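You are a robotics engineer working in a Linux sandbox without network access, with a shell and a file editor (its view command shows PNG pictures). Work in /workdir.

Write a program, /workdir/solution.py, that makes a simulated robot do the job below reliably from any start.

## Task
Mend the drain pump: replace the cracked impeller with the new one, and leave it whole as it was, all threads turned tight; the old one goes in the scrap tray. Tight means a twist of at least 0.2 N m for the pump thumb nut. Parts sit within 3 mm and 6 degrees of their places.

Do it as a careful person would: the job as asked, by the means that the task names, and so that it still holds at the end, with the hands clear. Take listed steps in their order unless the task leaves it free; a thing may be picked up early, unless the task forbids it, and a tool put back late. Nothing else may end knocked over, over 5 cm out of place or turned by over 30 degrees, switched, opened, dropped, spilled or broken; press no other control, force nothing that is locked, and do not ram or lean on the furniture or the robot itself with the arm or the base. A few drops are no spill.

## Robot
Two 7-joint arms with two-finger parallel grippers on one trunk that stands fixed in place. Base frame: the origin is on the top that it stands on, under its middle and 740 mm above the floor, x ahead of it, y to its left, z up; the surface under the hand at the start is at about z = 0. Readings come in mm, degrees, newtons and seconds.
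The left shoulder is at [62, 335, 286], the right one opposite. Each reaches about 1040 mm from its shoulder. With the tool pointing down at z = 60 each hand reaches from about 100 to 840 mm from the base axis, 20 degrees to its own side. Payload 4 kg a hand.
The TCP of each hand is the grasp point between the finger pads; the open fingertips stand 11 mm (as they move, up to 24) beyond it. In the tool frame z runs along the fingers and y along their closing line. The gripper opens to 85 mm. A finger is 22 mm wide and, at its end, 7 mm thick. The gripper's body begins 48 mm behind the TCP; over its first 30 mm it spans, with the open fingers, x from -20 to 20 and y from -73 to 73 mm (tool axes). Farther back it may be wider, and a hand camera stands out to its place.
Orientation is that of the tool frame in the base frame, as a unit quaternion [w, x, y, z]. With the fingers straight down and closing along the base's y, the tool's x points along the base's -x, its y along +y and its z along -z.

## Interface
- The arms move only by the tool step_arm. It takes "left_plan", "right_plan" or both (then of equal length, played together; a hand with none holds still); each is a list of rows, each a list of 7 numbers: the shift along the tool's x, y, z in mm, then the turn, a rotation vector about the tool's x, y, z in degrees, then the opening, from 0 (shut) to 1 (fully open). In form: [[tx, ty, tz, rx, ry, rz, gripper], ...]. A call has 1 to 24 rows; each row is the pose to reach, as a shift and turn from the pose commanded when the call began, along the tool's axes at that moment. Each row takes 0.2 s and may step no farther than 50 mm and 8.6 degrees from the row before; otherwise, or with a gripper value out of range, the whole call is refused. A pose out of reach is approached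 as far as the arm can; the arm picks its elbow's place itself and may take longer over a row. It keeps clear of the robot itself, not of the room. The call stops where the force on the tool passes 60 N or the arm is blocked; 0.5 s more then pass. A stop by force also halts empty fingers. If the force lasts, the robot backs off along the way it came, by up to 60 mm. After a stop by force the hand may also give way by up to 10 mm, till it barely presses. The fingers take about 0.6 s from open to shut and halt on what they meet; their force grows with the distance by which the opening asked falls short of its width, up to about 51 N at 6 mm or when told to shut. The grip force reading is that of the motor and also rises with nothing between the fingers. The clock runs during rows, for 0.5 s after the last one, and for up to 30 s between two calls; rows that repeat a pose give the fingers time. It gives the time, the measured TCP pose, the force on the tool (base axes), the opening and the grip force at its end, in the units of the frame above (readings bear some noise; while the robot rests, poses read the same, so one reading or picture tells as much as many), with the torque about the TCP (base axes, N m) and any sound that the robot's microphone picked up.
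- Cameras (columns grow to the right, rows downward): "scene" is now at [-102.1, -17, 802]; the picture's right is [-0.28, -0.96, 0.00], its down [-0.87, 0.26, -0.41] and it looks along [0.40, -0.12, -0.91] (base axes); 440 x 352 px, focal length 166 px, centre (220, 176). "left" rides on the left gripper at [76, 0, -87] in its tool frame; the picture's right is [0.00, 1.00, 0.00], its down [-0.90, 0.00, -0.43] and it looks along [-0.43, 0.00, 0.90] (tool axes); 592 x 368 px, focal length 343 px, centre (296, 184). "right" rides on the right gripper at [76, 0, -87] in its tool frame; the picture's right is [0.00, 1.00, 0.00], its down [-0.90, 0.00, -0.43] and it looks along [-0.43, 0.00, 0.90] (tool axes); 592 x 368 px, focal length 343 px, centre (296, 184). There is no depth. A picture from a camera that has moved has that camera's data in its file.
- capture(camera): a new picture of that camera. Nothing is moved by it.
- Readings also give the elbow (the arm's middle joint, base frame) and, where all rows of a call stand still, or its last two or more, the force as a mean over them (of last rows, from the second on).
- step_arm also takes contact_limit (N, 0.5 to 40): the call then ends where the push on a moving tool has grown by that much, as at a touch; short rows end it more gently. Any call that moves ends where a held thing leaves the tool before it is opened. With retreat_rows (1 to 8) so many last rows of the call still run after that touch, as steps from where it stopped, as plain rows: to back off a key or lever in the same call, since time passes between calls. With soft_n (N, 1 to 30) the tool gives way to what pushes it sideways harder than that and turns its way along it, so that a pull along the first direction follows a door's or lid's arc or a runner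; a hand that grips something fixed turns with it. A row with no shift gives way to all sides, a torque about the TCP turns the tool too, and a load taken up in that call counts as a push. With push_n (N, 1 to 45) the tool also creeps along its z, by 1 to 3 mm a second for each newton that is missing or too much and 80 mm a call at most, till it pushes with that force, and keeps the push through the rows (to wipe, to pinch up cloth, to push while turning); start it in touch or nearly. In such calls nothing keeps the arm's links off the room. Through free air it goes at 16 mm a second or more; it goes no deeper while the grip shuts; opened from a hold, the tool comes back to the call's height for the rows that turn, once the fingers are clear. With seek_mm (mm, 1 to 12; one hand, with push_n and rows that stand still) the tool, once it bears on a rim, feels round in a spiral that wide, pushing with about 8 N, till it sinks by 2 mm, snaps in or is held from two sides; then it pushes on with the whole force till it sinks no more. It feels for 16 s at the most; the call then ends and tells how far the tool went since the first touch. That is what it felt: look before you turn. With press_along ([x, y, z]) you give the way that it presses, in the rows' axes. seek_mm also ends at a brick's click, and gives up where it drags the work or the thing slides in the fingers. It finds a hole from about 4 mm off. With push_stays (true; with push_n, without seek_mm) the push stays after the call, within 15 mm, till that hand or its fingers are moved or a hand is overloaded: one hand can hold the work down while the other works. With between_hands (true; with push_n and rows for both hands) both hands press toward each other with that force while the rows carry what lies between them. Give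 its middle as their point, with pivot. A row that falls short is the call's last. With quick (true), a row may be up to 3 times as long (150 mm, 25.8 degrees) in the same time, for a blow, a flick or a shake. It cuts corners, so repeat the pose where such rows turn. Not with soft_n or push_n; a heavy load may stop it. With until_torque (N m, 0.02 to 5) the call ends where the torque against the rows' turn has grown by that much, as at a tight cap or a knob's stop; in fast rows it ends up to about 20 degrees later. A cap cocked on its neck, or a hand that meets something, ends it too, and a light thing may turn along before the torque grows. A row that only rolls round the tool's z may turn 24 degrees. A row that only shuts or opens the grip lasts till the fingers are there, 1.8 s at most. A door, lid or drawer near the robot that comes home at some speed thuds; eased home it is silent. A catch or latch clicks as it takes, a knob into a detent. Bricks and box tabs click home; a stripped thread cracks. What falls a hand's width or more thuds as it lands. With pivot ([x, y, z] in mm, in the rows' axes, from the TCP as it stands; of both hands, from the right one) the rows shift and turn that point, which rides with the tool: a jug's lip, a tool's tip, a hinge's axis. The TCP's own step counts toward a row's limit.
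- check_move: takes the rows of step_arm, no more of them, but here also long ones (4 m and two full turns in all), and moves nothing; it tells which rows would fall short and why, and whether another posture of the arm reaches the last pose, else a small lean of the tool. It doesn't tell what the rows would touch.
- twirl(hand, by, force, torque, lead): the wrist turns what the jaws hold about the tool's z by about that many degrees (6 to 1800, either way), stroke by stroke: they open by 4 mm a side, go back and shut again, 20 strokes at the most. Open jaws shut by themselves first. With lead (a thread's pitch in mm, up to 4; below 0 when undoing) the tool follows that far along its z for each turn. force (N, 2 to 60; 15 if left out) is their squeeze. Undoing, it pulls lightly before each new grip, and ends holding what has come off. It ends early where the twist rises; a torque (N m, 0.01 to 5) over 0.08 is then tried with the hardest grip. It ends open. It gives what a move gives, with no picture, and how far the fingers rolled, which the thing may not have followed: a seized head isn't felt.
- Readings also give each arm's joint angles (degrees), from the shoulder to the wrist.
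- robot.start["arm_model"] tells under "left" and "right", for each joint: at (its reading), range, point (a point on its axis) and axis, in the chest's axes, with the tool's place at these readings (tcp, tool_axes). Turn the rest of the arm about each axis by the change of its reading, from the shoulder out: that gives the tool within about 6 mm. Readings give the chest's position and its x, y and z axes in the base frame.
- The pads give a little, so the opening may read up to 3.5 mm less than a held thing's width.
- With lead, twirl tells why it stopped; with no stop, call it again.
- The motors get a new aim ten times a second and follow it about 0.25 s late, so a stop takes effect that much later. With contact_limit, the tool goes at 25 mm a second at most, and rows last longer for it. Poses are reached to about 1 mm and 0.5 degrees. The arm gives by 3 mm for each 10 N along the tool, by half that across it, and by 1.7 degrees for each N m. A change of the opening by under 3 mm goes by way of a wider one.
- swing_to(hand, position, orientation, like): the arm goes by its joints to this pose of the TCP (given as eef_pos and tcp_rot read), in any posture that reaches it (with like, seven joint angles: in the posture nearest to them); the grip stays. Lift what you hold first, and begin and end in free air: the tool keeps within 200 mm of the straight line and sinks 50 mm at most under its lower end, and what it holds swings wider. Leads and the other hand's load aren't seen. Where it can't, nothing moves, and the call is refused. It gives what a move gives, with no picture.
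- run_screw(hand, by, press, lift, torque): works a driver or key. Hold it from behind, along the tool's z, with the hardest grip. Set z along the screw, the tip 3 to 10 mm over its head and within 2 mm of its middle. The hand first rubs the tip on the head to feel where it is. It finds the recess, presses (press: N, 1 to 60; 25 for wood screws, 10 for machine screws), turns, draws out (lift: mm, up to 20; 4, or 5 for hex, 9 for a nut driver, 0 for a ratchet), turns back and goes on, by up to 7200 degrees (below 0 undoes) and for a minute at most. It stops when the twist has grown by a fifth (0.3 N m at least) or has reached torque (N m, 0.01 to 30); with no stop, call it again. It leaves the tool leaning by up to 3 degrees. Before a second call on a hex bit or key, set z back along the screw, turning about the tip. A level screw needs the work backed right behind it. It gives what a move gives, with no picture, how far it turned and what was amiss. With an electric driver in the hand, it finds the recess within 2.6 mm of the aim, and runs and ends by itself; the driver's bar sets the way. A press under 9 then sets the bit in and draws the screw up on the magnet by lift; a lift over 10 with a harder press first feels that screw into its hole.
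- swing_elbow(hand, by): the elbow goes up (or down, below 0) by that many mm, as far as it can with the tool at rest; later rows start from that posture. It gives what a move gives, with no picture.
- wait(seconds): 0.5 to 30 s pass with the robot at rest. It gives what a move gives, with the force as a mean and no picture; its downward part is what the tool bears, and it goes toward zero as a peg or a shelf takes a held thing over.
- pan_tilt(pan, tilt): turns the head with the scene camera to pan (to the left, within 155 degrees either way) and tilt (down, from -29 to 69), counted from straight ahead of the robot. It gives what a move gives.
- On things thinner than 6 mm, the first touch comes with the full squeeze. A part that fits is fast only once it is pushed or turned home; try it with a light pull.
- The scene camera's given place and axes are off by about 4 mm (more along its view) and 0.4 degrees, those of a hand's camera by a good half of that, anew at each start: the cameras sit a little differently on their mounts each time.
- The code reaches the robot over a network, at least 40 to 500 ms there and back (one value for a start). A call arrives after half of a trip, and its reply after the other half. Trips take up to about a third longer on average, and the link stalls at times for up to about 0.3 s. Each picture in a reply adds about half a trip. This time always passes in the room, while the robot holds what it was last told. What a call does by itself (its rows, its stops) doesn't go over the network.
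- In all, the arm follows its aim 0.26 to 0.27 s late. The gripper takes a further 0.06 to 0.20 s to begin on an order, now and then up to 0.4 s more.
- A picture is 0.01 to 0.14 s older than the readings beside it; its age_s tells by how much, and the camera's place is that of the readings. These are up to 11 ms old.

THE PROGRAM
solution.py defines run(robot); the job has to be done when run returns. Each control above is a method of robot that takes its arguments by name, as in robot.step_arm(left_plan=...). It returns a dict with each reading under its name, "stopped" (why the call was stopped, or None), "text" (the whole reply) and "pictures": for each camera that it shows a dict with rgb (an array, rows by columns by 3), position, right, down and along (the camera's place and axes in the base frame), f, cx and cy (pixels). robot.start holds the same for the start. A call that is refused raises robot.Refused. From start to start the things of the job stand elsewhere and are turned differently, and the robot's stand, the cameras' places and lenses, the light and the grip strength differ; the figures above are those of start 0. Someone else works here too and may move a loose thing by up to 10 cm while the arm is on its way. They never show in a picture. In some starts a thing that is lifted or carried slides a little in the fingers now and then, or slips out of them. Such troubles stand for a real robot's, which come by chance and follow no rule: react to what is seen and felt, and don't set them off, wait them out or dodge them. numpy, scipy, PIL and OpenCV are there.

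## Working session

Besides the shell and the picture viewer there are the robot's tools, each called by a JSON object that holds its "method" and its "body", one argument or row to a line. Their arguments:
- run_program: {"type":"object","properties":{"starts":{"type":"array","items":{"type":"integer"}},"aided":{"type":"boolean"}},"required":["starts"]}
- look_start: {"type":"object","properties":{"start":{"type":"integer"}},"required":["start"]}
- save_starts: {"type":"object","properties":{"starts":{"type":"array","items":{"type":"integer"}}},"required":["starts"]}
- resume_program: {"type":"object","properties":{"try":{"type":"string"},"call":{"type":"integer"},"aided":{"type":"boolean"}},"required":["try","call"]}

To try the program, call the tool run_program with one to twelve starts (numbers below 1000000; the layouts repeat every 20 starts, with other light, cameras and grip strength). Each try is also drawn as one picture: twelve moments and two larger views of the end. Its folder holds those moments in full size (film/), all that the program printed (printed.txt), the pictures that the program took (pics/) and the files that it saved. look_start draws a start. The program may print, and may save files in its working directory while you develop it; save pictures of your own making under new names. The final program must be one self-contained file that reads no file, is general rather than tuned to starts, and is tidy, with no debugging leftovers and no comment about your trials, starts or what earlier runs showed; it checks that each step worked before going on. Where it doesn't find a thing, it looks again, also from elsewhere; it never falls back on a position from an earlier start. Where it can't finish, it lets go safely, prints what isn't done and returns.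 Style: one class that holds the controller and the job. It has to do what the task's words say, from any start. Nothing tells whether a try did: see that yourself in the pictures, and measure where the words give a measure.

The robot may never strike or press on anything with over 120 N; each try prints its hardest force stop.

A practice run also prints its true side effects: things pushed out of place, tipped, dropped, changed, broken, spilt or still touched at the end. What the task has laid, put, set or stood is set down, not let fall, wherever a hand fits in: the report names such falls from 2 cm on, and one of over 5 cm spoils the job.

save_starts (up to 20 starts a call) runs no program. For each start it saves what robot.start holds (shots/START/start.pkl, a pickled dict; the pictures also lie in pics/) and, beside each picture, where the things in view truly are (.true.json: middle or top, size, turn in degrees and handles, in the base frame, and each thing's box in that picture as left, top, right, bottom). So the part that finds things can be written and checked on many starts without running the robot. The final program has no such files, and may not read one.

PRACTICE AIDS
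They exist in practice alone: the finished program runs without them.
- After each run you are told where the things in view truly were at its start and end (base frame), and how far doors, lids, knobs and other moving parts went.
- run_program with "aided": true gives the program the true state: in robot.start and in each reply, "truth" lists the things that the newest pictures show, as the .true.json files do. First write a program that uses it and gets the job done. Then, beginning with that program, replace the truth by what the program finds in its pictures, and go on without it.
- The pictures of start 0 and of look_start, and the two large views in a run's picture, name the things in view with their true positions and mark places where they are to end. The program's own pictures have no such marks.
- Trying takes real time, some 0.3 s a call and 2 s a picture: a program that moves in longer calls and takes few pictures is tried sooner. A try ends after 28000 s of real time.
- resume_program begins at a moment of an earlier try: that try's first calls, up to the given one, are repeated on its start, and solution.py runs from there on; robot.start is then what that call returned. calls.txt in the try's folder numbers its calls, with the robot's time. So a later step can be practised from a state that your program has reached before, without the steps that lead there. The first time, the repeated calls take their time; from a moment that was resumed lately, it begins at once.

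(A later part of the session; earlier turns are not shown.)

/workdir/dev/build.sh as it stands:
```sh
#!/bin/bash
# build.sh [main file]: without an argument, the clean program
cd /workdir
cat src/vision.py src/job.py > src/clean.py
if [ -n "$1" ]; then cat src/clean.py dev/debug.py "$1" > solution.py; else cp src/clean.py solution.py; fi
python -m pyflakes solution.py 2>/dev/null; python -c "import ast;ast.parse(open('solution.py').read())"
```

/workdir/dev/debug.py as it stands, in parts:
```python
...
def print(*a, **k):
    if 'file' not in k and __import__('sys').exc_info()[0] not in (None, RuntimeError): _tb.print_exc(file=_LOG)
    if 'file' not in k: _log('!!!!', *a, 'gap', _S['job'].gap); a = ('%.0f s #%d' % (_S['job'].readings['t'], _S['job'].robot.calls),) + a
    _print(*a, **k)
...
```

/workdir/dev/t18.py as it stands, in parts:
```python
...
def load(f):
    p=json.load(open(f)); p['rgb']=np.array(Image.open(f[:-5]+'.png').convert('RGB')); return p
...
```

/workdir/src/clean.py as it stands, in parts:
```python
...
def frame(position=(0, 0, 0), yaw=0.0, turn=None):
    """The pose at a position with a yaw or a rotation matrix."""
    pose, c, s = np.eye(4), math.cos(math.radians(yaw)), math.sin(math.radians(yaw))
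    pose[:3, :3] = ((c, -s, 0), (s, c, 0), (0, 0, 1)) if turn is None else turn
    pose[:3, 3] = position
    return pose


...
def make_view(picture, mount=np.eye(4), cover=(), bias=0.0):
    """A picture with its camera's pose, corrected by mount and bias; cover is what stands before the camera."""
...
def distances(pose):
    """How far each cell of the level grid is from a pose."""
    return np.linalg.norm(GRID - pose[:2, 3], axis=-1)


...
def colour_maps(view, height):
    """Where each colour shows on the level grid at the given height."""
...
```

```bash
cd /workdir; sed -n 741,1072p src/job.py; cat dev/debug.py dev/m_all.py
```

```text
        """How awkward it is for the working hand to set down what it holds at a pose of the tool."""
        return self.strain(self.hand, pose) + 100 * self.clashes(pose, self.held, self.gap)

    def put(self, base, goals, entry):
        """Sets the held part down at one of the goals, given in the frame of a base thing or of the table."""
        name = self.held
        play = 3 if base == "pump" else 14 if name in self.fallen else 6
        near = entry + max(8, play + 2)
        offsets = [(0, 0), (0, 0), (0.9, 0), (-0.9, 0), (0, 0.8), (0, -0.8)] if base == "pump" else [(0, 0)]

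        def aim():
            poses = [(self.loose[base] if base else np.eye(4)) @ goal @ np.linalg.inv(self.hold) for goal in goals]
            pose = min(poses, key=self.hardship)
            if self.strain(self.hand, pose) == math.inf:
                raise RuntimeError(f"the hand cannot reach the place for the {name}")
            return pose

        def line_up(lift):
            for _ in range(4):
                before = aim()
                self.travel(raised(before, lift))
                view = self.look()
                if self.measure_hold(view, ALONG, -7, 19) and base == "pump":
                    raise RuntimeError(f"the {name} has swung round in the fingers")
                if (not base or self.sight(base, view)) and apart(before, aim()) < (15 if lift > near else 3):
                    return aim()
            raise RuntimeError(f"the {name} does not line up with its place")

        line_up(max(entry + 45, self.clear_height() - aim()[2, 3]))
        for ahead, aside in offsets:
            goal = line_up(near) @ frame((ahead, aside, 0))
            self.settle(raised(goal, near - 4))
            short = self.lower(raised(goal, -2 * play)) - 2 * play
            if short < play:
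                break
            self.move(raised(self.tool, near - short), 4)
        else:
            raise RuntimeError(f"the {name} does not go down into its place")
        pose = raised(self.where(name), -short)
        self.held = self.hold = None
        if base == "pump":
            self.fitted[name] = min(goals, key=lambda g: np.abs(self.loose["pump"] @ g - pose).sum())
        else:
            self.loose[name] = frame(pose[:3, 3], yaw_of(pose))
        self.grip(self.gap + THINGS[name]["margin"])
        self.move(self.within_reach(raised(self.tool, 35)), 8)

    def free_places(self, name, hands):
        """Poses for a part at the bare spots of the table that the given hands reach, best first."""
        room, places = THINGS[name]["room"], []
        cost = distances(self.loose["pump"]) + 10 * np.maximum(room + 10 - self.free, 0) + 1e4 * ~self.bench
        cost += 10 * np.maximum(150 + room - self.to_pillar, 0) + 3 * np.maximum(190 - self.to_wall, 0)
        for other, pose in self.loose.items():
            if other != name:
                cost += 20 * np.maximum(room + THINGS[other]["room"] - distances(pose), 0)
        for hand in hands:
            cost += 10 * np.maximum(abs(distances(frame(self.shoulder[hand])) - 510) - 150, 0)
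        too_dear = cost.min() + 600
        while len(places) < 16 and cost.min() < too_dear:
            places.append(cheapest(cost))
            cost[distances(places[-1]) < 55] = math.inf
        return [place @ frame(yaw=yaw) for place in places for yaw in range(0, 360, 30)]

    def set_down(self, goals):
        """Sets the held part on the table; a spot that turns out to be taken is struck from the map."""
        try:
            self.put(None, goals, 0)
        except RuntimeError:
            self.free = np.minimum(self.free, np.maximum(distances(goals[0]) - 30, 0))
            raise

    def set_aside(self, hands=()):
        """Stands the held part on the table or, if it is only pinched, lays it there as it is."""
        name, rest = self.held, np.eye(4)
        if name in self.fallen:
            rest = resting(THINGS[name]["shape"], frame(turn=self.where(name)[:3, :3]))
        goals = [place @ rest for place in self.free_places(name, {self.hand, *hands})]
        first = min(goals, key=lambda goal: self.hardship(goal @ np.linalg.inv(self.hold)) > 50)
        self.set_down([goal for goal in goals if apart(goal, first) < 1])

    def back_in_its_seat(self, name):
        """Whether a part has fallen straight down into its place on the pump; if so, it counts as fitted."""
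        pose, seat = np.linalg.inv(self.loose["pump"]) @ self.loose[name], landing(name)
        yaw = 0 if THINGS[name]["period"] == 360 else yaw_of(pose)
        if np.abs(untwist(np.linalg.inv(seat @ frame(yaw=yaw)) @ pose)).max() < 5:
            self.fitted[name] = seat @ frame(yaw=yaw)
            del self.loose[name]
        return name in self.fitted

    def stand_up(self, name):
        """Stands a fallen part on the table again; from upside down that may take more than one turn."""
        for _ in range(5):
            self.find(name)
            if self.back_in_its_seat(name):
                return self.fallen.discard(name)
            if stands(self.loose[name]) and apart(self.loose[name], self.loose["scrap tray"]) > 90:
                return self.fallen.discard(name)
            choice = self.righting(name)
            if not choice:
                raise RuntimeError(f"no hand can take the {name} as it lies")
            hand, aim, width, goal = choice
            self.use(hand)
            self.travel(aim @ RUN_IN)
            self.grip(width + THINGS[name]["margin"])
            self.settle(aim @ frame((0, 0, -45)))
            self.grasp(name, aim, width)
            self.take_up(name, aim)
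            self.set_down([goal])
        raise RuntimeError(f"the {name} does not stay upright")

    def carry(self, name, base, goals, entry):
        """Takes a part to a base thing; by way of the table where no grip suits both places."""
        def placed_goals():
            return [self.loose[base] @ goal for goal in goals]

        if sum(apart(miss, self.where(name)) < 15 for miss in self.misses) > 1 or not self.plan(name, placed_goals()):
            self.pick(name, [])
            self.set_aside(SIDES)
        self.pick(name, placed_goals())
        self.put(base, goals, entry)

    def sits_right(self, name, view):
        """Whether a view shows a part on the pump at the height that it should have; notes how it is turned."""
        pose = self.measure_fitted(name, view)
        if pose is None or not -3.5 < pose[2, 3] - self.fitted[name][2, 3] < 2:
            return False
        self.fitted[name] = frame(self.fitted[name][:3, 3], yaw_of(pose))
        return True

    def is_in_place(self, name):
        """Checks by eye that a part is on the pump as it should be, from where the hand is or else from two sides."""
        view = self.look()
        if self.sight("pump", view) and self.sits_right(name, view):
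            return True
        for roll in (70, -70):
            self.travel(self.viewing((*self.where(name)[:2, 3], self.clear_height()), roll))
            view = self.look()
            if self.sight("pump", view) and self.sits_right(name, view):
                return True
        return False

    def fit(self, name):
        """Puts a part on the pump and checks that it sits there."""
        thing = THINGS[name]
        if name not in self.fitted:
            goals = [landing(name) @ frame(yaw=yaw) for yaw in range(0, 360, thing["period"])]
            self.carry(name, "pump", goals, thing["entry"])
            if not self.is_in_place(name):
                self.lose(name)
                raise RuntimeError(f"the {name} is not in its place on the pump")

    # Turning the nuts

    def on_nut(self, name, roll):
        return self.facing((*self.where(name)[:2, 3], TURNING_HEIGHT), roll)

    def stroke(self, name):
        """The first and last roll of the longest stroke, up to a half turn, that the hand has room for on a nut."""
        for half, middle in itertools.product((90, 75, 60, 45), (0, -15, 15, -30, 30, -45, 45, -60, 60)):
            rolls = range(middle - half, middle + half + 1, 15)
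            if all(abs(roll) <= 120 and self.strain(self.hand, self.on_nut(name, roll)) < math.inf for roll in rolls):
                return rolls[0], rolls[-1]
        raise RuntimeError(f"the hand has no room to turn the {name}")

    def come_to_nut(self, name, end):
        """Lowers the open fingers round a nut, rolled to the given end of the stroke."""
        hand = self.best_hand(self.loose["pump"][:3, 3])
        self.use(hand)
        aim, _ = self.come_over(name, lambda: (hand, self.on_nut(name, end(self.stroke(name))), NUT_WIDTH))
        self.grip(NUT_WIDTH + 6)
        if self.lower(aim, 3) > 3:
            raise RuntimeError(f"the fingers met something on their way down round the {name}")
        self.settle(aim)

    def close_on(self, name, opening=0):
        self.grip(opening)
        if abs(self.gap - NUT_WIDTH) > 2.5:
            raise RuntimeError(f"the fingers closed to {self.gap} mm instead of holding the {name}")

    def turn(self, by, per_row, **guard):
        """Rolls the hand as a nut goes on its thread, clockwise from above; tells if it was stopped."""
        shares = np.linspace(0, 1, math.ceil(abs(by) / per_row) + 1)[1:]
        return self.play(np.outer(shares, (0, 0, PITCH * by / 360, 0, 0, by)), **guard)

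    def new_grip(self, name, roll, look):
        """Opens the fingers round a nut, rolls back and centres on it again."""
        if self.opening[self.hand] < NUT_WIDTH:
            self.grip(NUT_WIDTH + 6)
        back = self.roll(self.hand, self.tool) - roll
        if abs(back) > 2 and self.turn(back, 24):
            raise RuntimeError("the hand was stopped as it rolled back")
        if look:
            before = self.where(name)
            if not self.spot("pump", self.look()) or apart(before, self.where(name)) > 5:
                raise RuntimeError("the pump has shifted under the hand")
        self.settle(self.on_nut(name, roll))

    def advance(self, name, by):
        """Keeps count of how high a nut is on its thread."""
        seat = THINGS[name]["seat"]
        self.fitted[name] = raised(seat, np.clip(self.fitted[name][2, 3] - seat[2, 3] - PITCH * by / 360, 0, THREAD))

    def ease(self, name, roll):
        """Frees a stiff nut: presses the pump down to loosen it or, at the top of its thread, turns it in a little."""
        if self.fitted[name][2, 3] < landing(name)[2, 3] - 0.5:
            self.new_grip(name, roll, False)
            self.close_on(name)
            self.turn(-36, 4, push_n=10)
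        else:
            self.new_grip(name, roll + 60, False)
            self.close_on(name, NUT_WIDTH - 3.5)
            self.turn(60, 15, until_torque=0.1)

    def lifts_off(self, name):
        """Lifts a nut a little and weighs it; one that drags the pump up with it is put back."""
        self.close_on(name)
        before = self.tool
        self.move(raised(before, 3.5), 1)
        self.call(self.robot.wait, seconds=0.5)
        free = self.readings[self.hand + "_contact_force"][2] > -2.7
        self.move(raised(before, THREAD + 2) if free else before, 1.5)
        if free:
            self.fitted[name] = raised(self.fitted[name], self.tool[2, 3] - before[2, 3])
        return free

    def unscrew(self, name):
        """Turns a nut off its stud and ends with it in the fingers."""
        self.come_to_nut(name, min)
        (first, last), stiff = self.stroke(name), True
        for count in range(MOST_TURNING // (last - first)):
            if stiff:
                self.ease(name, first)
            self.new_grip(name, first, stiff or count % 3 == 0)
            self.close_on(name, NUT_WIDTH - 3.5)
            at_the_top = self.fitted[name][2, 3] >= landing(name)[2, 3]
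            stiff = self.turn(first - last, 15, until_torque=0.1)
            self.advance(name, first - self.roll(self.hand, self.tool))
            if at_the_top and not stiff and self.lifts_off(name):
                return self.take_up(name, self.tool)
        raise RuntimeError(f"the {name} does not come off its thread")

    def tighten(self, name, torque):
        """Turns a nut on slowly, pressing the pump to the table; tells whether the twist reached the torque."""
        self.new_grip(name, sum(self.stroke(name)) / 2 + 35, True)
        self.close_on(name)
        self.play(np.zeros((3, 6)), push_n=12)
        return bool(self.turn(60, 2.5, push_n=12, until_torque=torque))

    def screw_on(self, name):
        """Runs a nut down its thread and turns it tight."""
        self.come_to_nut(name, max)
        last, first = self.stroke(name)
        for count in range(MOST_TURNING // (first - last)):
            self.new_grip(name, first, count % 3 == 0 < count)
            self.close_on(name, NUT_WIDTH - 3.5)
            met = self.turn(first - last, 15, until_torque=0.1)
            self.advance(name, first - self.roll(self.hand, self.tool))
            if met:
                self.tighten(name, TIGHT)
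            if met and self.tighten(name, PROOF):
                self.advance(name, 360 * THREAD / PITCH)
                self.grip(NUT_WIDTH + 6)
                self.move(raised(self.tool, 35), 8)
                if self.is_in_place(name):
                    return
                raise RuntimeError(f"the {name} is stiff but not seen down on the cover")
        raise RuntimeError(f"the {name} does not get tight")

    # The job

    def take_off(self, name):
        """Takes a nut or the cover off the pump and stands it on the table."""
        if name in self.fitted:
            if name in NUTS:
                self.unscrew(name)
            else:
                self.pick(name, [])
            self.set_aside()

    def scrap(self, name):
        """Lays a part in the middle of the scrap tray and checks that it is there."""
        goals = [frame((0, 0, TRAY_FLOOR), yaw) for yaw in range(0, 360, 30)]
        if name in self.fitted or apart(self.loose[name], self.loose["scrap tray"]) > 40:
            self.carry(name, "scrap tray", goals, 12)
        self.sight(name)
        if apart(self.loose[name], self.loose["scrap tray"]) > 40:
            raise RuntimeError(f"the {name} is not in the scrap tray")

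    def fasten(self, name):
        self.fit(name)
        self.screw_on(name)

    def free_the_hand(self):
        """Sets down what the hand carries, or opens it a little, and takes it up clear of the work."""
        if self.held:
            self.set_aside()
        elif self.hand not in self.parked:
            self.grip(max(self.gap + 6, 32))
            self.rise()
            if self.bench is not None:
                self.move(self.within_reach(self.in_the_open(self.tool)))

    def attempt(self, step, *arguments):
        """Tries a step a few times, each time with a free hand; tells whether it worked."""
        for count in range(8):
            try:
                if count:
                    self.free_the_hand()
                    for name in sorted(self.fallen):
                        self.stand_up(name)
                step(*arguments)
                return True
            except (RuntimeError, ValueError, LookupError, self.robot.Refused) as trouble:
                print(f"Trouble: {trouble}")
        return False

    def run(self):
        steps = [("find the pump, the scrap tray and the new impeller", self.survey),
                 *((f"take the {name} off", self.take_off, name) for name in (*NUTS, "cover")),
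                 ("lay the cracked impeller in the scrap tray", self.scrap, "cracked impeller"),
                 *((f"fit the {name}", self.fit, name) for name in ("new impeller", "cover")),
                 *((f"screw the {name} on tight", self.fasten, name) for name in NUTS)]
        while steps and self.attempt(*steps[0][1:]):
            steps.pop(0)
        if steps:
            self.attempt(self.free_the_hand)
        self.attempt(self.park, self.hand)
        print("Not done: " + "; ".join(step[0] for step in steps) if steps else "The pump is mended.")


def run(robot):
    PumpRepair(robot).run()


# ---- development logging
import time as _time, traceback as _tb, pickle as _pk
np.set_printoptions(precision=2, suppress=True, linewidth=220)
_S = dict(job=None, truth={}, n=0, depth=0, fits=[], pic=None)
_NAMES = {'pump': 'drain pump motor', 'cover': 'pump cover', 'first nut': 'pump thumb nut', 'second nut': 'pump thumb nut'}
_LOG = open('log.txt', 'w')
def _log(*a):
    j = _S['job']; print('%6.1f' % j.readings['t'], '  ' * _S['depth'], *a, flush=True, file=_LOG)
def _note(rep):
    t = rep.get('truth') if isinstance(rep, dict) else None
    if t:
        new = {}
        for x in (t['things'] if isinstance(t, dict) else t): new.setdefault(x['name'], []).append(x)
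        _S['truth'].update(new)
def _true(name, pose=None):
    l = _S['truth'].get(_NAMES.get(name, name))
    if not l: return ''
    t = l[0] if pose is None else min(l, key=lambda t: math.dist(t['centre'][:2], pose[:2, 3]))
    return 'TRUE %s z%s yaw %s tilt %s' % (t['centre'][:2], t['foot_top_z'][0], t['yaw'], t['tilt'])
def _ps(p): return '(%.1f %.1f %.1f y%.1f l%.1f)' % (*p[:3, 3], yaw_of(p), min(lean_of(p), 180 - lean_of(p)))
class _Robot:
    def __init__(s, r): s.r = r; s.start = r.start; s.Refused = r.Refused; s.calls = 0
    def __getattr__(s, k):
        f = getattr(s.r, k)
        def g(**kw):
            rep = f(**kw); _note(rep); s.calls += 1
            if k == 'capture': _S['n'] += 1
            else:
                j = _S['job']; h = j.hand
                x = [l for l in rep['text'].split('\n') if l.strip() and not l.startswith(('left_', 'right_', 'chest', 'head', 't:', 'truth', 'hardest', 'stops so')) and 'joints allow' not in l]
                if k != 'step_arm' or x or _VERBOSE or rep[h + '_joint angles'][5] < 3:
                    _log('#%d' % s.calls, k, {a: b for a, b in kw.items() if 'plan' not in a and a not in ('position', 'orientation', 'like')}, rep[h + '_eef_pos'], 'F', rep[h + '_contact_force'], 'T', rep[h + '_ft_torque'][2], 'gap', rep[h + '_finger_gap'], 'q', [round(a) for a in rep[h + '_joint angles']], 'elb', [round(a) for a in rep[h + '_elbow']], str(x)[:150] if x else '')
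            return rep
        return g
_refine = refine
def refine(shape, pose, views, *a, **k):
    r = _refine(shape, pose, views, *a, **k); _S['fits'].append((r, shape, views[-1])); return r
def _overlay(tag):
    if not _S['fits']: return 'no fit'
    (met, pose, mount), shape, view = max(_S['fits'], key=lambda f: f[0][0])
    view = dict(view, pose=view['pose'] @ mount)
    im = cv2.resize((255 * (np.clip(view['rgb'][:, :, ::-1], 0, 255) / 255) ** 0.8).astype(np.uint8), None, fx=2, fy=2)
    for q in pixels(view, visible_edges(placed(shape, pose), view)[0]): cv2.circle(im, tuple(int(v) for v in np.round(q * 2 + 0.5)), 1, (0, 0, 255), -1)
    cv2.putText(im, '%d %s %.2f' % (_S['n'], tag, met), (8, 30), 0, 1, (0, 255, 0), 2)
    cv2.imwrite('fit_%03d_%s.jpg' % (_S['n'], tag.replace(' ', '_')), im)
    out = 'met %.2f of %d %s' % (met, len(_S['fits']), np.array(sorted((f[0][0] for f in _S['fits']), reverse=True)[1:5]))
    _S['fits'].clear(); return out
def _wrap(name, after=None, enter=False):
    f = getattr(PumpRepair, name, None)
    if f is None: return
    def g(self, *a, **k):
        if enter:
            _log('>', name, *[x for x in a if isinstance(x, (str, int, float))], self.hand, '#%d' % self.robot.calls); _S['depth'] += 1
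        else: _S['fits'].clear()
        t0 = _time.process_time()
        try: r = f(self, *a, **k)
        except (RuntimeError, self.robot.Refused): raise
        finally:
            if enter: _S['depth'] -= 1
        if after: after(self, a, r, _time.process_time() - t0)
        return r
    setattr(PumpRepair, name, g)
_wrap('spot', lambda s, a, r, dt: _log('pic', _S['n'], 'spot', a[0], r, _overlay('spot ' + a[0]), _ps(s.loose[a[0]]) if a[0] in s.loose else None, _true(a[0], s.loose.get(a[0])), '%.1fs' % dt))
_wrap('measure_hold', lambda s, a, r, dt: _log('pic', _S['n'], 'hold', a[1], s.held, 'SWUNG' if r else '', _overlay('hold ' + s.held), s.hold[:3, 3], _ps(s.where(s.held)), _true(s.held, s.where(s.held)), '%.1fs' % dt))
_wrap('measure_fitted', lambda s, a, r, dt: _log('pic', _S['n'], 'fitted', a[0], _overlay('fitted ' + a[0]), None if r is None else _ps(r), _true(a[0], s.where(a[0]))))
_wrap('calibrate', lambda s, a, r, dt: _log('mount', untwist(s.mounts[s.hand][0]), 'bias', np.array(s.mounts[s.hand][1]), 'met %.2f' % _S['fits'][-1][0][0], _ps(s.loose['pump']), _true('pump')), True)
_wrap('lower', lambda s, a, r, dt: _log('lower short %.1f' % r, _ps(s.tool)) if abs(r) > 1 else None)
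def _rel(s, name):
    l = _S['truth'].get('pump thumb nut'); m = _S['truth'].get('drain pump motor')
    if l and m:
        t = min(l, key=lambda t: math.dist(t['centre'][:2], s.where(name)[:2, 3])); return 'nut rel %d z %s motor %s %s' % ((t['yaw'] - m[0]['yaw']) % 360, t['centre'][2], m[0]['centre'], m[0]['yaw'])
_wrap('tighten', lambda s, a, r, dt: _log('tighten', a, r, 'turned %.1f' % (sum(s.stroke(a[0])) / 2 + 35 - s.roll(s.hand, s.tool)), _ps(s.tool), _rel(s, a[0])))
_wrap('advance', lambda s, a, r, dt: _log('advance %.0f' % a[1], 'z %.1f' % s.fitted[a[0]][2, 3], _ps(s.tool), 'gf', s.readings[s.hand + '_grasp_force'], 'elb', [round(x) for x in s.readings[s.hand + '_elbow']], _rel(s, a[0])))
_wrap('examine', lambda s, a, r, dt: _log('pic', _S['n'], 'examine', a[0], r, _overlay('examine ' + a[0]), _ps(s.loose[a[0]]) if a[0] in s.loose else None, 'lean %.0f' % lean_of(s.loose[a[0]]) if a[0] in s.loose else None, _true(a[0], s.loose.get(a[0])), '%.1fs' % dt))
_wrap('lifts_off', lambda s, a, r, dt: _log('lifts off', r))
_wrap('ease', lambda s, a, r, dt: _log('ease', a, s.stroke(a[0])))
_wrap('in_the_open', lambda s, a, r, dt: _log('open', _ps(a[0]), _ps(r)) if len(a) == 1 else None)
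_wrap('plan', lambda s, a, r, dt: _log('NO PLAN', a[0]) if not r else None)
_wrap('righting', lambda s, a, r, dt: _log('righting', a[0], r and (r[0], _ps(r[1]), 'camz %.2f' % r[1][2, 0], round(r[2], 1), _ps(r[3]), 'lean %.0f' % lean_of(r[3])), '%.1fs' % dt))
_wrap('free_places', lambda s, a, r, dt: _log('free place', a[0], r[0][:2, 3]))
for _n in ('survey', 'find', 'take_off', 'scrap', 'fit', 'fasten', 'pick', 'put', 'free_the_hand', 'stand_up'): _wrap(_n, None, True)
def _dump(j):
    _pk.dump({k: v for k, v in j.__dict__.items() if k not in ('robot', 'readings', 'free', 'to_edge', 'to_wall', 'bench', 'to_pillar')}, open('state_%04d.pkl' % j.robot.calls, 'wb'))
_attempt = PumpRepair.attempt
def _att(self, step, *a):
    _dump(self); _log('STEP', a, '#%d' % self.robot.calls); return _attempt(self, step, *a)
PumpRepair.attempt = _att
_print = print
def print(*a, **k):
    if 'file' not in k and __import__('sys').exc_info()[0] not in (None, RuntimeError): _tb.print_exc(file=_LOG)
    if 'file' not in k: _log('!!!!', *a, 'gap', _S['job'].gap); a = ('%.0f s #%d' % (_S['job'].readings['t'], _S['job'].robot.calls),) + a
    _print(*a, **k)
def _restore(robot, run, call):
    import json, glob
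    from PIL import Image
    j = PumpRepair.__new__(PumpRepair); j.robot = _Robot(robot); j.readings = dict(robot.start); j.robot.calls = call
    j.fallen = set(); j.misses = []
    j.pillars = np.array([(0, 0), (62, 335), (62, -335)]); j.to_pillar = np.linalg.norm(GRID[:, :, None] - j.pillars, axis=3).min(2)
    j.__dict__.update(_pk.load(open('/workdir/runs/%s/state_%04d.pkl' % (run, call), 'rb')))
    f = sorted(glob.glob('/workdir/runs/%s/pics/0*_scene.json' % run))[1]
    p = json.load(open(f)); p['rgb'] = np.array(Image.open(f[:-5] + '.png').convert('RGB'))
    j.free, j.to_edge, j.to_wall = map_table(make_view(p)); j.bench = (j.to_edge > 25) & (GRID[..., 0] > 70)
    return j
_examine = PumpRepair.examine
def _ex(self, name, views, place):
    _pk.dump((name, [{k: (v.astype(np.float16) if k == 'rgb' else v) for k, v in w.items() if k != 'tone'} for w in views], place, {k: v for k, v in self.__dict__.items() if k not in ('robot', 'readings', 'free')}, _S['truth']), open('examine_%03d.pkl' % _S['n'], 'wb'))
    return _examine(self, name, views, place)
PumpRepair.examine = _ex
_FROM = None
def run(robot):
    j = _S['job'] = _restore(robot, *_FROM) if _FROM else PumpRepair(_Robot(robot)); _note(robot.start)
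    t0 = _time.time()
    try: _main(j)
    except Exception: _tb.print_exc(file=__import__('sys').stdout)
    print('END real %.0f s, cpu %.0f s, pics %d calls %d' % (_time.time() - t0, _time.process_time(), _S['n'], j.robot.calls))
_VERBOSE = False
def _main(j): j.run()
```

```bash
cd /workdir; dev/build.sh dev/m_all.py; cp src/job.py old/job_041.py; cp src/vision.py old/vision_041.py; awk 'length>120' src/clean.py | wc -l
```

```text
0
```

{"method": "run_program", "body": {
  "starts": [138,112,111,124],
  "aided": true
}}

```text
start 138: the program ran to its end; ended at 1099 s after 691 calls; force stops 0; side effects: none; picture: runs/041_start138/film.png
truly, at the start (base frame, mm): drain pump motor middle [289.0, -26.0, 42.0], turned -83.0 degrees; new impeller middle [335.0, 195.0, 13.0], turned 141.0 degrees; pump cover middle [274.0, -28.0, 82.0], turned -83.0 degrees; pmp scrap top [262.0, -268.0, 4.0], turned -109.0 degrees; drain pump leaflet middle [550.0, -21.0, 133.0], turned -90.0 degrees; spares tray middle [303.0, 215.0, 7.0], turned -85.0 degrees; scrap tray middle [262.0, -268.0, 7.0], turned -109.0 degrees; red tea towel middle [315.0, -500.0, 21.0], its own corners [[189.0, -504.0, 1.0], [281.0, -550.0, 1.0], [454.0, -449.0, 1.0], [345.0, -546.0, 23.0]], 19% lying open
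truly, at the end (base frame, mm): drain pump motor middle [280.0, -30.0, 42.0], turned -76.0 degrees; new impeller middle [280.0, -30.0, 69.0], turned 104.0 degrees; pump cover middle [266.0, -33.0, 82.0], turned -76.0 degrees; pump thumb nut middle [269.0, 17.0, 84.0], turned 78.0 degrees; pump thumb nut middle [292.0, -77.0, 84.0], turned -9.0 degrees; cracked impeller middle [261.0, -266.0, 13.0], turned -108.0 degrees; pmp scrap top [262.0, -268.0, 4.0], turned -109.0 degrees
1099 s #691 The pump is mended.
1099 s #691 END real 901 s, cpu 59 s, pics 85 calls 691

start 112: the program ran to its end; ended at 1341 s after 884 calls; force stops 0; side effects: none; picture: runs/041_start112/film.png
truly, at the start (base frame, mm): drain pump motor middle [211.0, 216.0, 42.0], turned -76.0 degrees; new impeller middle [196.0, 410.0, 9.0], turned -42.0 degrees; pump cover middle [196.0, 213.0, 82.0], turned -76.0 degrees; pump thumb nut middle [200.0, 263.0, 84.0], turned -76.0 degrees; pump thumb nut middle [223.0, 170.0, 84.0], turned -76.0 degrees; pmp scrap top [272.0, -23.0, 4.0], turned 134.0 degrees; scrap tray middle [272.0, -23.0, 7.0], turned 134.0 degrees; spares tray middle [321.0, 436.0, 7.0], turned -72.0 degrees; drain pump leaflet middle [623.0, 158.0, 133.0], turned -91.0 degrees; green glass cloth middle [303.0, 647.0, 22.0], its own corners [[358.0, 699.0, 7.0], [318.0, 600.0, 1.0], [367.0, 617.0, 32.0], [238.0, 773.0, 1.0]], 25% lying open; red tea towel middle [350.0, -323.0, 21.0], its own corners [[225.0, -327.0, 1.0], [316.0, -373.0, 1.0], [490.0, -273.0, 1.0], [380.0, -370.0, 23.0]], 19% lying open
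truly, at the end (base frame, mm): drain pump motor middle [202.0, 205.0, 42.0], turned -84.0 degrees; pump cover middle [186.0, 203.0, 82.0], turned -84.0 degrees; pump thumb nut middle [197.0, 253.0, 84.0], turned 141.0 degrees; pump thumb nut middle [207.0, 157.0, 84.0], turned -118.0 degrees; cracked impeller middle [273.0, -23.0, 13.0], turned -75.0 degrees; pmp scrap top [272.0, -23.0, 4.0], turned 134.0 degrees
890 s #611 Trouble: the second nut has swung round in the fingers
927 s #633 Trouble: the second nut has fallen over
1340 s #884 The pump is mended.
1340 s #884 END real 1039 s, cpu 81 s, pics 118 calls 884

start 111: the program ran to its end; ended at 1092 s after 662 calls; force stops 0; side effects: none; picture: runs/041_start111/film.png
truly, at the start (base frame, mm): drain pump motor middle [388.0, -133.0, 42.0], turned -78.0 degrees; new impeller middle [282.0, 85.0, 9.0], turned -103.0 degrees; pump cover middle [373.0, -136.0, 82.0], turned -78.0 degrees; pump thumb nut middle [378.0, -86.0, 84.0], turned -78.0 degrees; pump thumb nut middle [398.0, -180.0, 84.0], turned -78.0 degrees; cracked impeller middle [388.0, -133.0, 69.0], turned -78.0 degrees; pmp scrap top [345.0, -369.0, 4.0], turned -111.0 degrees; scrap tray middle [345.0, -369.0, 7.0], turned -111.0 degrees; drain pump leaflet middle [621.0, -92.0, 133.0], turned -90.0 degrees; spares tray middle [409.0, 177.0, 7.0], turned -102.0 degrees; red tea towel middle [386.0, -571.0, 21.0], its own corners [[260.0, -575.0, 1.0], [351.0, -621.0, 1.0], [525.0, -520.0, 1.0], [416.0, -617.0, 23.0]], 19% lying open
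truly, at the end (base frame, mm): drain pump motor middle [383.0, -135.0, 42.0], turned -73.0 degrees; new impeller middle [383.0, -136.0, 69.0], turned -72.0 degrees; pump cover middle [369.0, -140.0, 82.0], turned -72.0 degrees; pump thumb nut middle [369.0, -90.0, 84.0], turned 29.0 degrees; pump thumb nut middle [398.0, -181.0, 84.0], turned -3.0 degrees; cracked impeller middle [345.0, -369.0, 13.0], turned -142.0 degrees; pmp scrap top [345.0, -369.0, 4.0], turned -111.0 degrees
1092 s #662 The pump is mended.
1092 s #662 END real 879 s, cpu 70 s, pics 84 calls 662

start 124: the program ran to its end; ended at 1021 s after 633 calls; force stops 0; side effects: none; picture: runs/041_start124/film.png
truly, at the start (base frame, mm): drain pump motor middle [154.0, -116.0, 42.0], turned -70.0 degrees; new impeller middle [161.0, 37.0, 9.0], turned 153.0 degrees; pump cover middle [139.0, -121.0, 82.0], turned -70.0 degrees; pump thumb nut middle [137.0, -71.0, 84.0], turned -70.0 degrees; pump thumb nut middle [170.0, -161.0, 84.0], turned -70.0 degrees; pmp scrap top [249.0, -317.0, 4.0], turned -83.0 degrees; drain pump leaflet middle [504.0, -18.0, 133.0], turned -85.0 degrees; scrap tray middle [249.0, -317.0, 7.0], turned -83.0 degrees; red tea towel middle [280.0, -535.0, 21.0], its own corners [[154.0, -539.0, 1.0], [245.0, -585.0, 1.0], [419.0, -485.0, 1.0], [310.0, -582.0, 23.0]], 19% lying open
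truly, at the end (base frame, mm): drain pump motor middle [150.0, -113.0, 42.0], turned -75.0 degrees; new impeller middle [150.0, -113.0, 69.0], turned 104.0 degrees; pump cover middle [135.0, -116.0, 82.0], turned -76.0 degrees; pump thumb nut middle [138.0, -66.0, 84.0], turned -29.0 degrees; pump thumb nut middle [162.0, -159.0, 84.0], turned -10.0 degrees; cracked impeller middle [250.0, -318.0, 13.0], turned -22.0 degrees; pmp scrap top [249.0, -317.0, 4.0], turned -83.0 degrees
1021 s #633 The pump is mended.
1021 s #633 END real 853 s, cpu 52 s, pics 79 calls 633
```

```bash
cd /workdir; ls runs | tail -6; cat dev/lg.sh; dev/lg.sh 041_start112 850 1010 190 | head -90
```

```text
040_start149
040_start153
041_start111
041_start112
041_start124
041_start138
#!/bin/bash
# lg.sh run from to : the log between two robot times
awk -v a=$2 -v b=$3 '$1>=a && $1<=b' /workdir/runs/$1/log.txt | sed 's/; the commanded pose is now the measured one//; s/the force on the tool changed by as much as was asked/contact/' | cut -c1-${4:-210}
 850.6    #584 step_arm {'push_n': 12, 'until_torque': 0.36} [193.1, 253.7, 111.2] F [-1.2, 0.8, -0.5] T -0.04 gap 25.1 q [64, 52, -29, 67, 25, 66, -50] elb [211, -35, 549] ['stopped in row 
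 855.6    tighten ('first nut', 0.36) True turned 24.6 (193.1 253.7 111.2 y-137.1 l0.4) nut rel 226 z 84.0 motor [205.0, 207.0, 42.0] -76.0
 857.7    pic 71 spot pump True met 0.53 of 3 [0.5  0.29] (204.4 206.8 0.0 y-75.8 l0.0) TRUE [205.0, 207.0] z0.0 yaw -76.0 tilt 0 0.4s
 863.1    #593 step_arm {'push_n': 12, 'until_torque': 0.28} [193.0, 254.9, 112.0] F [-1.4, -1.7, 1.6] T -0.16 gap 25.6 q [62, 53, -33, 67, 29, 67, -31] elb [220, -38, 540] ['stopped in row 
 864.3    tighten ('first nut', 0.28) True turned 3.5 (193.0 254.9 112.0 y-115.7 l0.6) nut rel 224 z 84.0 motor [203.0, 208.0, 42.0] -78.0
 864.3    advance 2160 z 72.0 (193.0 254.9 112.0 y-115.7 l0.6) gf 39.9 elb [220, -38, 540] nut rel 224 z 84.0 motor [203.0, 208.0, 42.0] -78.0
 867.2    pic 72 spot pump True met 0.66 of 3 [0.64 0.31] (203.0 207.4 0.0 y-77.5 l0.0) TRUE [203.0, 208.0] z0.0 yaw -78.0 tilt 0 0.4s
 867.2    pic 72 fitted first nut met 0.83 of 1 [] (-48.0 0.0 71.7 y0.0 l0.0) TRUE [193.0, 255.0] z72.0 yaw 147.0 tilt 0
 867.2  STEP ('second nut',) #596
 867.2  > fasten second nut right #596
 867.2    > fit second nut right #596
 867.2      > pick second nut right #596
 874.4        lower short -1.7 (346.2 263.4 100.8 y-120.0 l0.2)
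 875.5        pic 73 spot second nut True met 0.94 of 1 [] (349.3 261.5 0.0 y179.9 l0.0) TRUE [350.0, 262.0] z0.0 yaw 45.0 tilt 0 0.1s
 878.7        pic 74 spot second nut True met 0.86 of 1 [] (349.5 262.0 0.0 y179.9 l0.0) TRUE [350.0, 262.0] z0.0 yaw 45.0 tilt 0 0.1s
 883.5        pic 75 hold 0 second nut  met 0.42 of 1 [] [-1.38 -0.72 33.1 ] (349.8 261.3 -0.0 y179.9 l0.0) TRUE [351.0, 262.0] z0.0 yaw 46.0 tilt 0 0.1s
 886.2      > put pump 6 right #608
 889.5        pic 76 hold 2 second nut SWUNG met 0.31 of 4 [0.27 0.23 0.19] [-9.19 -0.75 30.91] (210.3 154.2 134.0 y-165.1 l24.4) TRUE [213.0, 161.0] z168.0 yaw 57.0 tilt 1 0.2s
 889.5  !!!! Trouble: the second nut has swung round in the fingers gap 25.5
 889.5  > free_the_hand right #611
 889.5    free place second nut [351. 183.]
 889.5    > put 0 right #611
 893.2      pic 77 hold 2 second nut  met 0.35 of 4 [0.34 0.31 0.25] [-9.19 -0.34 32.77] (350.5 183.8 127.2 y-150.3 l0.2) TRUE [351.0, 171.0] z157.0 yaw 73.0 tilt 25 0.2s
 899.9      pic 78 hold 2 second nut  met 0.33 of 4 [0.31 0.3  0.26] [-9.19 -0.04 32.06] (350.6 182.3 7.8 y-149.9 l0.1) TRUE [351.0, 170.0] z37.0 yaw 73.0 tilt 25 0.1s
 901.1      #619 step_arm {'contact_limit': 5.0} [351.5, 178.4, 24.0] F [0.5, -0.4, 0.4] T 0.0 gap 25.5 q [31, 53, -34, 99, 40, 16, 5] elb [351, -163, 540] ["stopped in row 12 (right hand): 
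 904.4      lower short 3.0 (351.5 178.4 24.0 y-90.3 l24.9)
 907.0  > fasten second nut right #621
 907.0    > fit second nut right #621
 907.0      > pick second nut right #621
 914.3        pic 79 spot second nut False met 0.35 of 3 [0.27 0.03] (351.3 183.6 0.0 y-150.2 l0.0) TRUE [381.0, 122.0] z0.0 yaw 7.0 tilt 180 0.2s
 914.3        > find second nut right #625
 926.7          pic 82 examine second nut True met 0.77 of 4 [0.72 0.7  0.7 ] (380.4 121.9 24.4 y84.0 l1.7) lean 178 TRUE [381.0, 122.0] z0.0 yaw 7.0 tilt 180 0.6s
 926.7  !!!! Trouble: the second nut has fallen over gap 85.3
 926.7  > free_the_hand right #633
 928.3    open (349.0 182.8 258.9 y160.9 l15.1) (348.0 183.0 258.9 y160.9 l15.1)
 929.1  > stand_up second nut right #635
 929.1    > find second nut right #635
 940.0      pic 85 examine second nut True met 0.77 of 6 [0.76 0.75 0.74 0.73] (380.8 121.8 24.3 y120.0 l1.4) lean 179 TRUE [381.0, 122.0] z0.0 yaw 7.0 tilt 180 0.8s
 940.0    free place second nut [339. 105.]
 940.0    righting second nut ('right', '(366.0 123.3 38.2 y175.3 l45.0)', 'camz 0.71', 15.4, '(372.0 -108.0 12.9 y-120.0 l90.0)', 'lean 90') 7.4s
 966.0    lower short 1.3 (365.8 123.9 39.5 y175.4 l45.1)
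 967.4    pic 86 hold 0 second nut  no fit [-0.16  0.87 21.67] (380.8 121.8 24.3 y120.0 l1.4) TRUE [381.0, 123.0] z0.0 yaw 8.0 tilt 179 0.0s
 969.2    > put 0 right #653
 977.1      pic 87 hold 2 second nut  no fit [-0.16  0.87 21.67] (369.6 -108.6 139.0 y-120.0 l89.9) TRUE [363.0, -119.0] z122.0 yaw 143.0 tilt 91 0.0s
 983.2      pic 88 hold 2 second nut  no fit [-0.16  0.87 21.67] (371.7 -108.7 28.6 y-120.0 l89.9) TRUE [365.0, -119.0] z12.0 yaw 143.0 tilt 91 0.0s
 985.9      #665 step_arm {'contact_limit': 5.0} [379.6, -93.5, 28.7] F [-0.3, 0.7, 0.6] T -0.02 gap 15.4 q [32, 67, -26, 70, 29, 94, -4] elb [390, -126, 452] ["stopped in row 12 (right hand
 988.9      lower short 28.3 (379.6 -93.5 28.7 y-120.1 l44.0)
 991.5    > find second nut right #667
1007.0      pic 91 spot scrap tray True met 0.95 of 3 [0.56 0.53] (270.7 -23.4 0.0 y44.1 l0.0) TRUE [272.0, -23.0] z0.0 yaw 134.0 tilt 0 0.4s
1007.0      pic 91 examine second nut True no fit (371.2 -108.1 11.2 y-120.4 l83.7) lean 84 TRUE [366.0, -117.0] z-3.0 yaw 148.0 tilt 90 3.8s
1007.0    free place second nut [339. 105.]
1007.0    righting second nut ('left', '(356.2 -133.6 28.1 y59.5 l35.0)', 'camz -0.57', 25.6, '(372.0 -105.0 0.0 y-119.4 l0.0)', 'lean 0') 0.2s
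1007.0    open (372.7 -107.6 260.0 y0.0 l0.0) (372.0 -108.0 260.0 y-0.0 l0.0)
```

View /workdir/runs/041_start112/film.png

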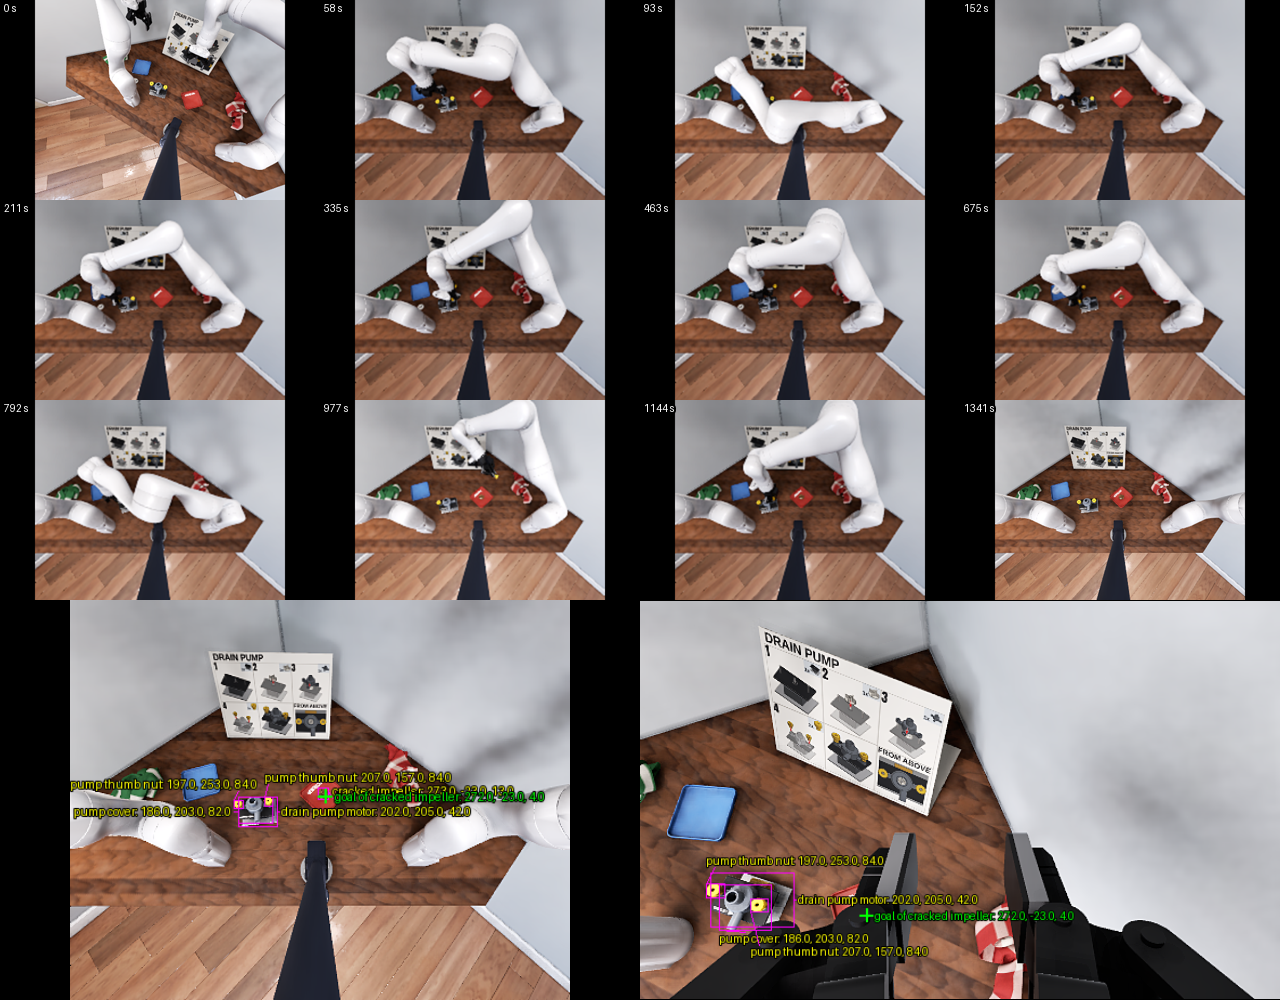

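```bash
cd /workdir/runs/041_start112; ls fit_07[5-8]*; python - <<'E'
import cv2,glob,numpy as np
fs=sorted(glob.glob('fit_07[5-8]*hold*'))
ims=[cv2.resize(cv2.imread(f),None,fx=0.65,fy=0.65) for f in fs]
cv2.imwrite('/workdir/pics/h112.png',np.vstack([np.hstack(ims[:2]),np.hstack(ims[2:4])]))
E
sed -n '604,622p' calls.txt | cut -c1-200; ls pics | sed -n '1,6p'; ls pics | wc -l
```

```text
fit_075_hold_second_nut.jpg
fit_076_hold_second_nut.jpg
fit_077_hold_second_nut.jpg
fit_078_hold_second_nut.jpg
604 880.1 s step_arm
605 882.3 s step_arm
606 883.5 s step_arm
607 883.7 s capture
608 886.2 s step_arm
609 887.9 s step_arm
610 889.5 s step_arm
611 889.6 s capture
612 892.1 s step_arm
613 893.2 s step_arm
614 893.3 s capture
615 898.6 s step_arm
616 899.9 s step_arm
617 900.0 s capture
618 901.1 s step_arm
619 904.4 s step_arm
620 905.4 s step_arm
621 907.0 s step_arm
622 909.1 s step_arm
000_left.json
000_left.png
000_right.json
000_right.png
000_scene.json
000_scene.png
242
```

View /workdir/pics/h112.png

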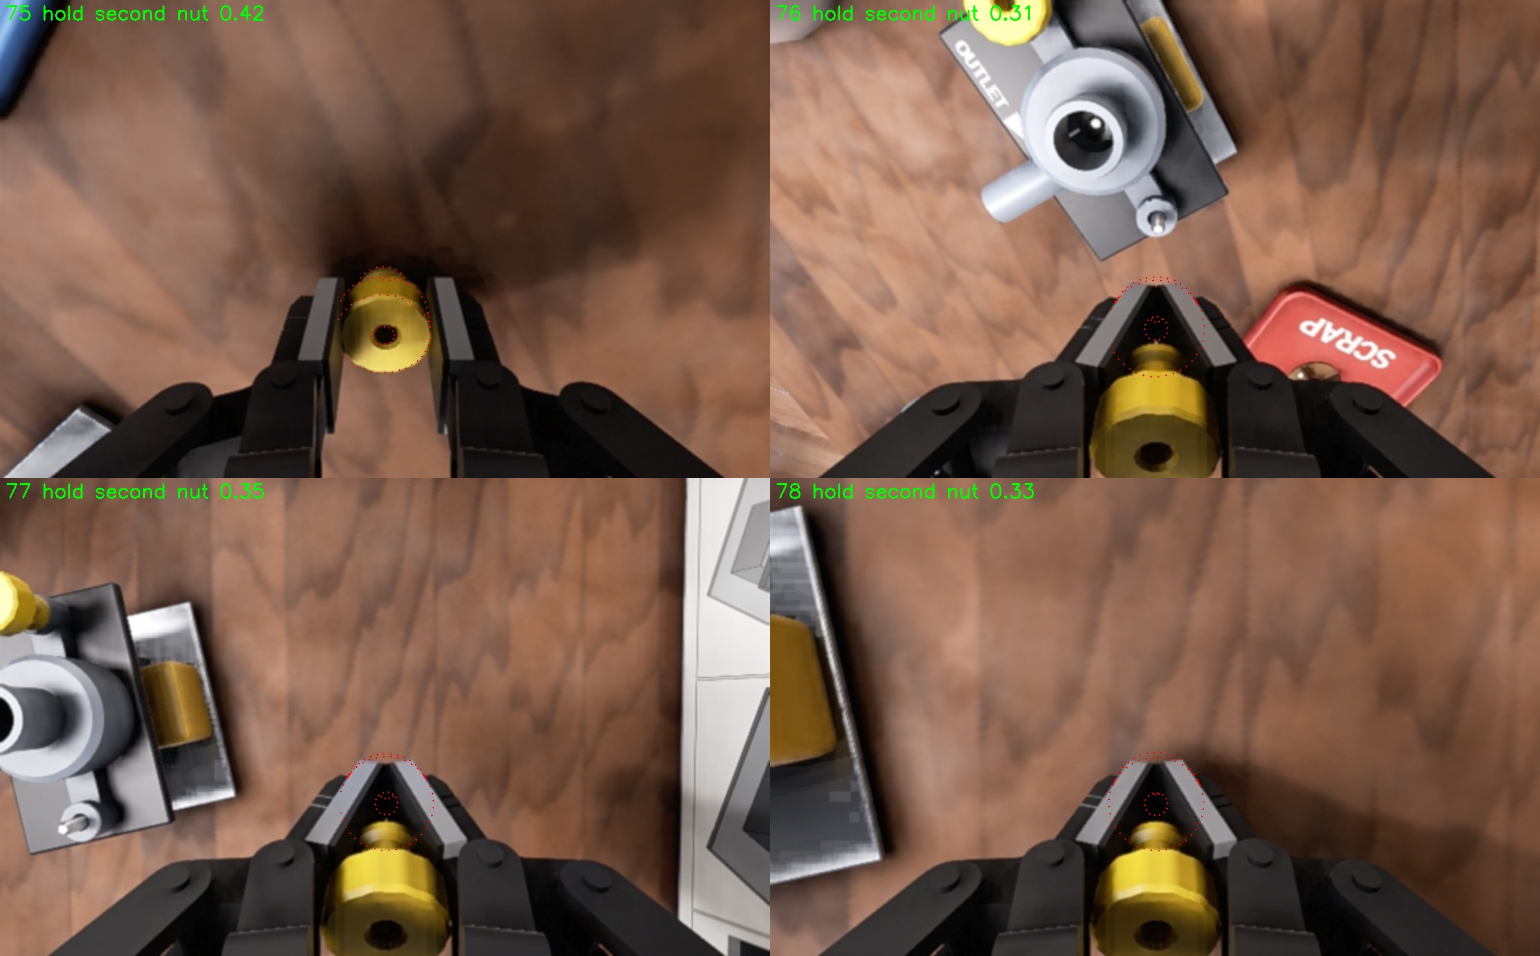

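```bash
cd /workdir; ls runs/041_start112/pics | sed -n '7,14p'; cat dev/ed.py; cat > dev/t22.py <<'E'
import sys,re,glob,json,numpy as np
from PIL import Image
exec(open('/workdir/src/clean.py').read())
out=[]
for run in sorted(glob.glob('/workdir/runs/03[45]_*')+glob.glob('/workdir/runs/04*')):
    pics=[f for f in sorted(glob.glob(run+'/pics/*.json')) if 'true' not in f and '/000_' not in f]
    for l in open(run+'/log.txt'):
        m=re.search(r'pic (\d+) hold 2 (\w+ nut).*met (\S+).*\((\S+) (\S+) (\S+) y(\S+) l(\S+)\)',l)
        if not m: continue
        f=pics[int(m[1])-1]; p=json.load(open(f)); p['rgb']=np.array(Image.open(f[:-5]+'.png').convert('RGB'))
        v=make_view(p); x,y,z,yaw,lean=map(float,m.groups()[3:])
        mid=frame((x,y,z+20))
        out.append((colour_maps(v,z+20)['yellow'][distances(mid)<13].mean(),run[-12:],m[1],m[3],lean))
out.sort()
print(len(out)); [print(o) for o in out[:12]]; print(np.percentile([o[0] for o in out],[5,25,50,75]))
E
python dev/t22.py
```

```text
008_scene.json
008_scene.png
013_right.json
013_right.png
017_right.json
017_right.png
020_right.json
020_right.png
class F:
    def __init__(s,p): s.p='/workdir/'+p; s.t=open(s.p).read()
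    def sub(s,a,b,n=1):
        assert s.t.count(a)==n,(s.t.count(a),a)
        s.t=s.t.replace(a,b)
    def cut(s,start,end,new):
        assert s.t.count(start)==1,(s.t.count(start),start)
        a=s.t.index(start); b=s.t.index(end,a+1); s.t=s.t[:a]+new+s.t[b:]
    def save(s): open(s.p,'w').write(s.t)
167
(np.float64(0.0), '034_start126', '25', '0.54', 0.3)
(np.float64(0.01694915254237288), '034_start120', '77', '0.66', 0.2)
(np.float64(0.03333333333333333), '034_start120', '16', '0.49', 0.3)
(np.float64(0.03508771929824561), '034_start120', '78', '0.72', 0.4)
(np.float64(0.05084745762711865), '034_start120', '25', '0.70', 0.2)
(np.float64(0.05263157894736842), '034_start120', '63', '0.69', 0.3)
(np.float64(0.06666666666666667), '034_start126', '16', '0.59', 0.1)
(np.float64(0.06896551724137931), '035_start130', '25', '0.65', 0.2)
(np.float64(0.08064516129032258), '041_start111', '61', '0.58', 0.0)
(np.float64(0.08196721311475409), '041_start111', '60', '0.58', 0.1)
(np.float64(0.08333333333333333), '035_start130', '51', '0.58', 0.3)
(np.float64(0.08620689655172414), '035_start130', '67', '0.56', 0.3)
[0.08104178 0.26507611 0.60344828 0.73954211]
```

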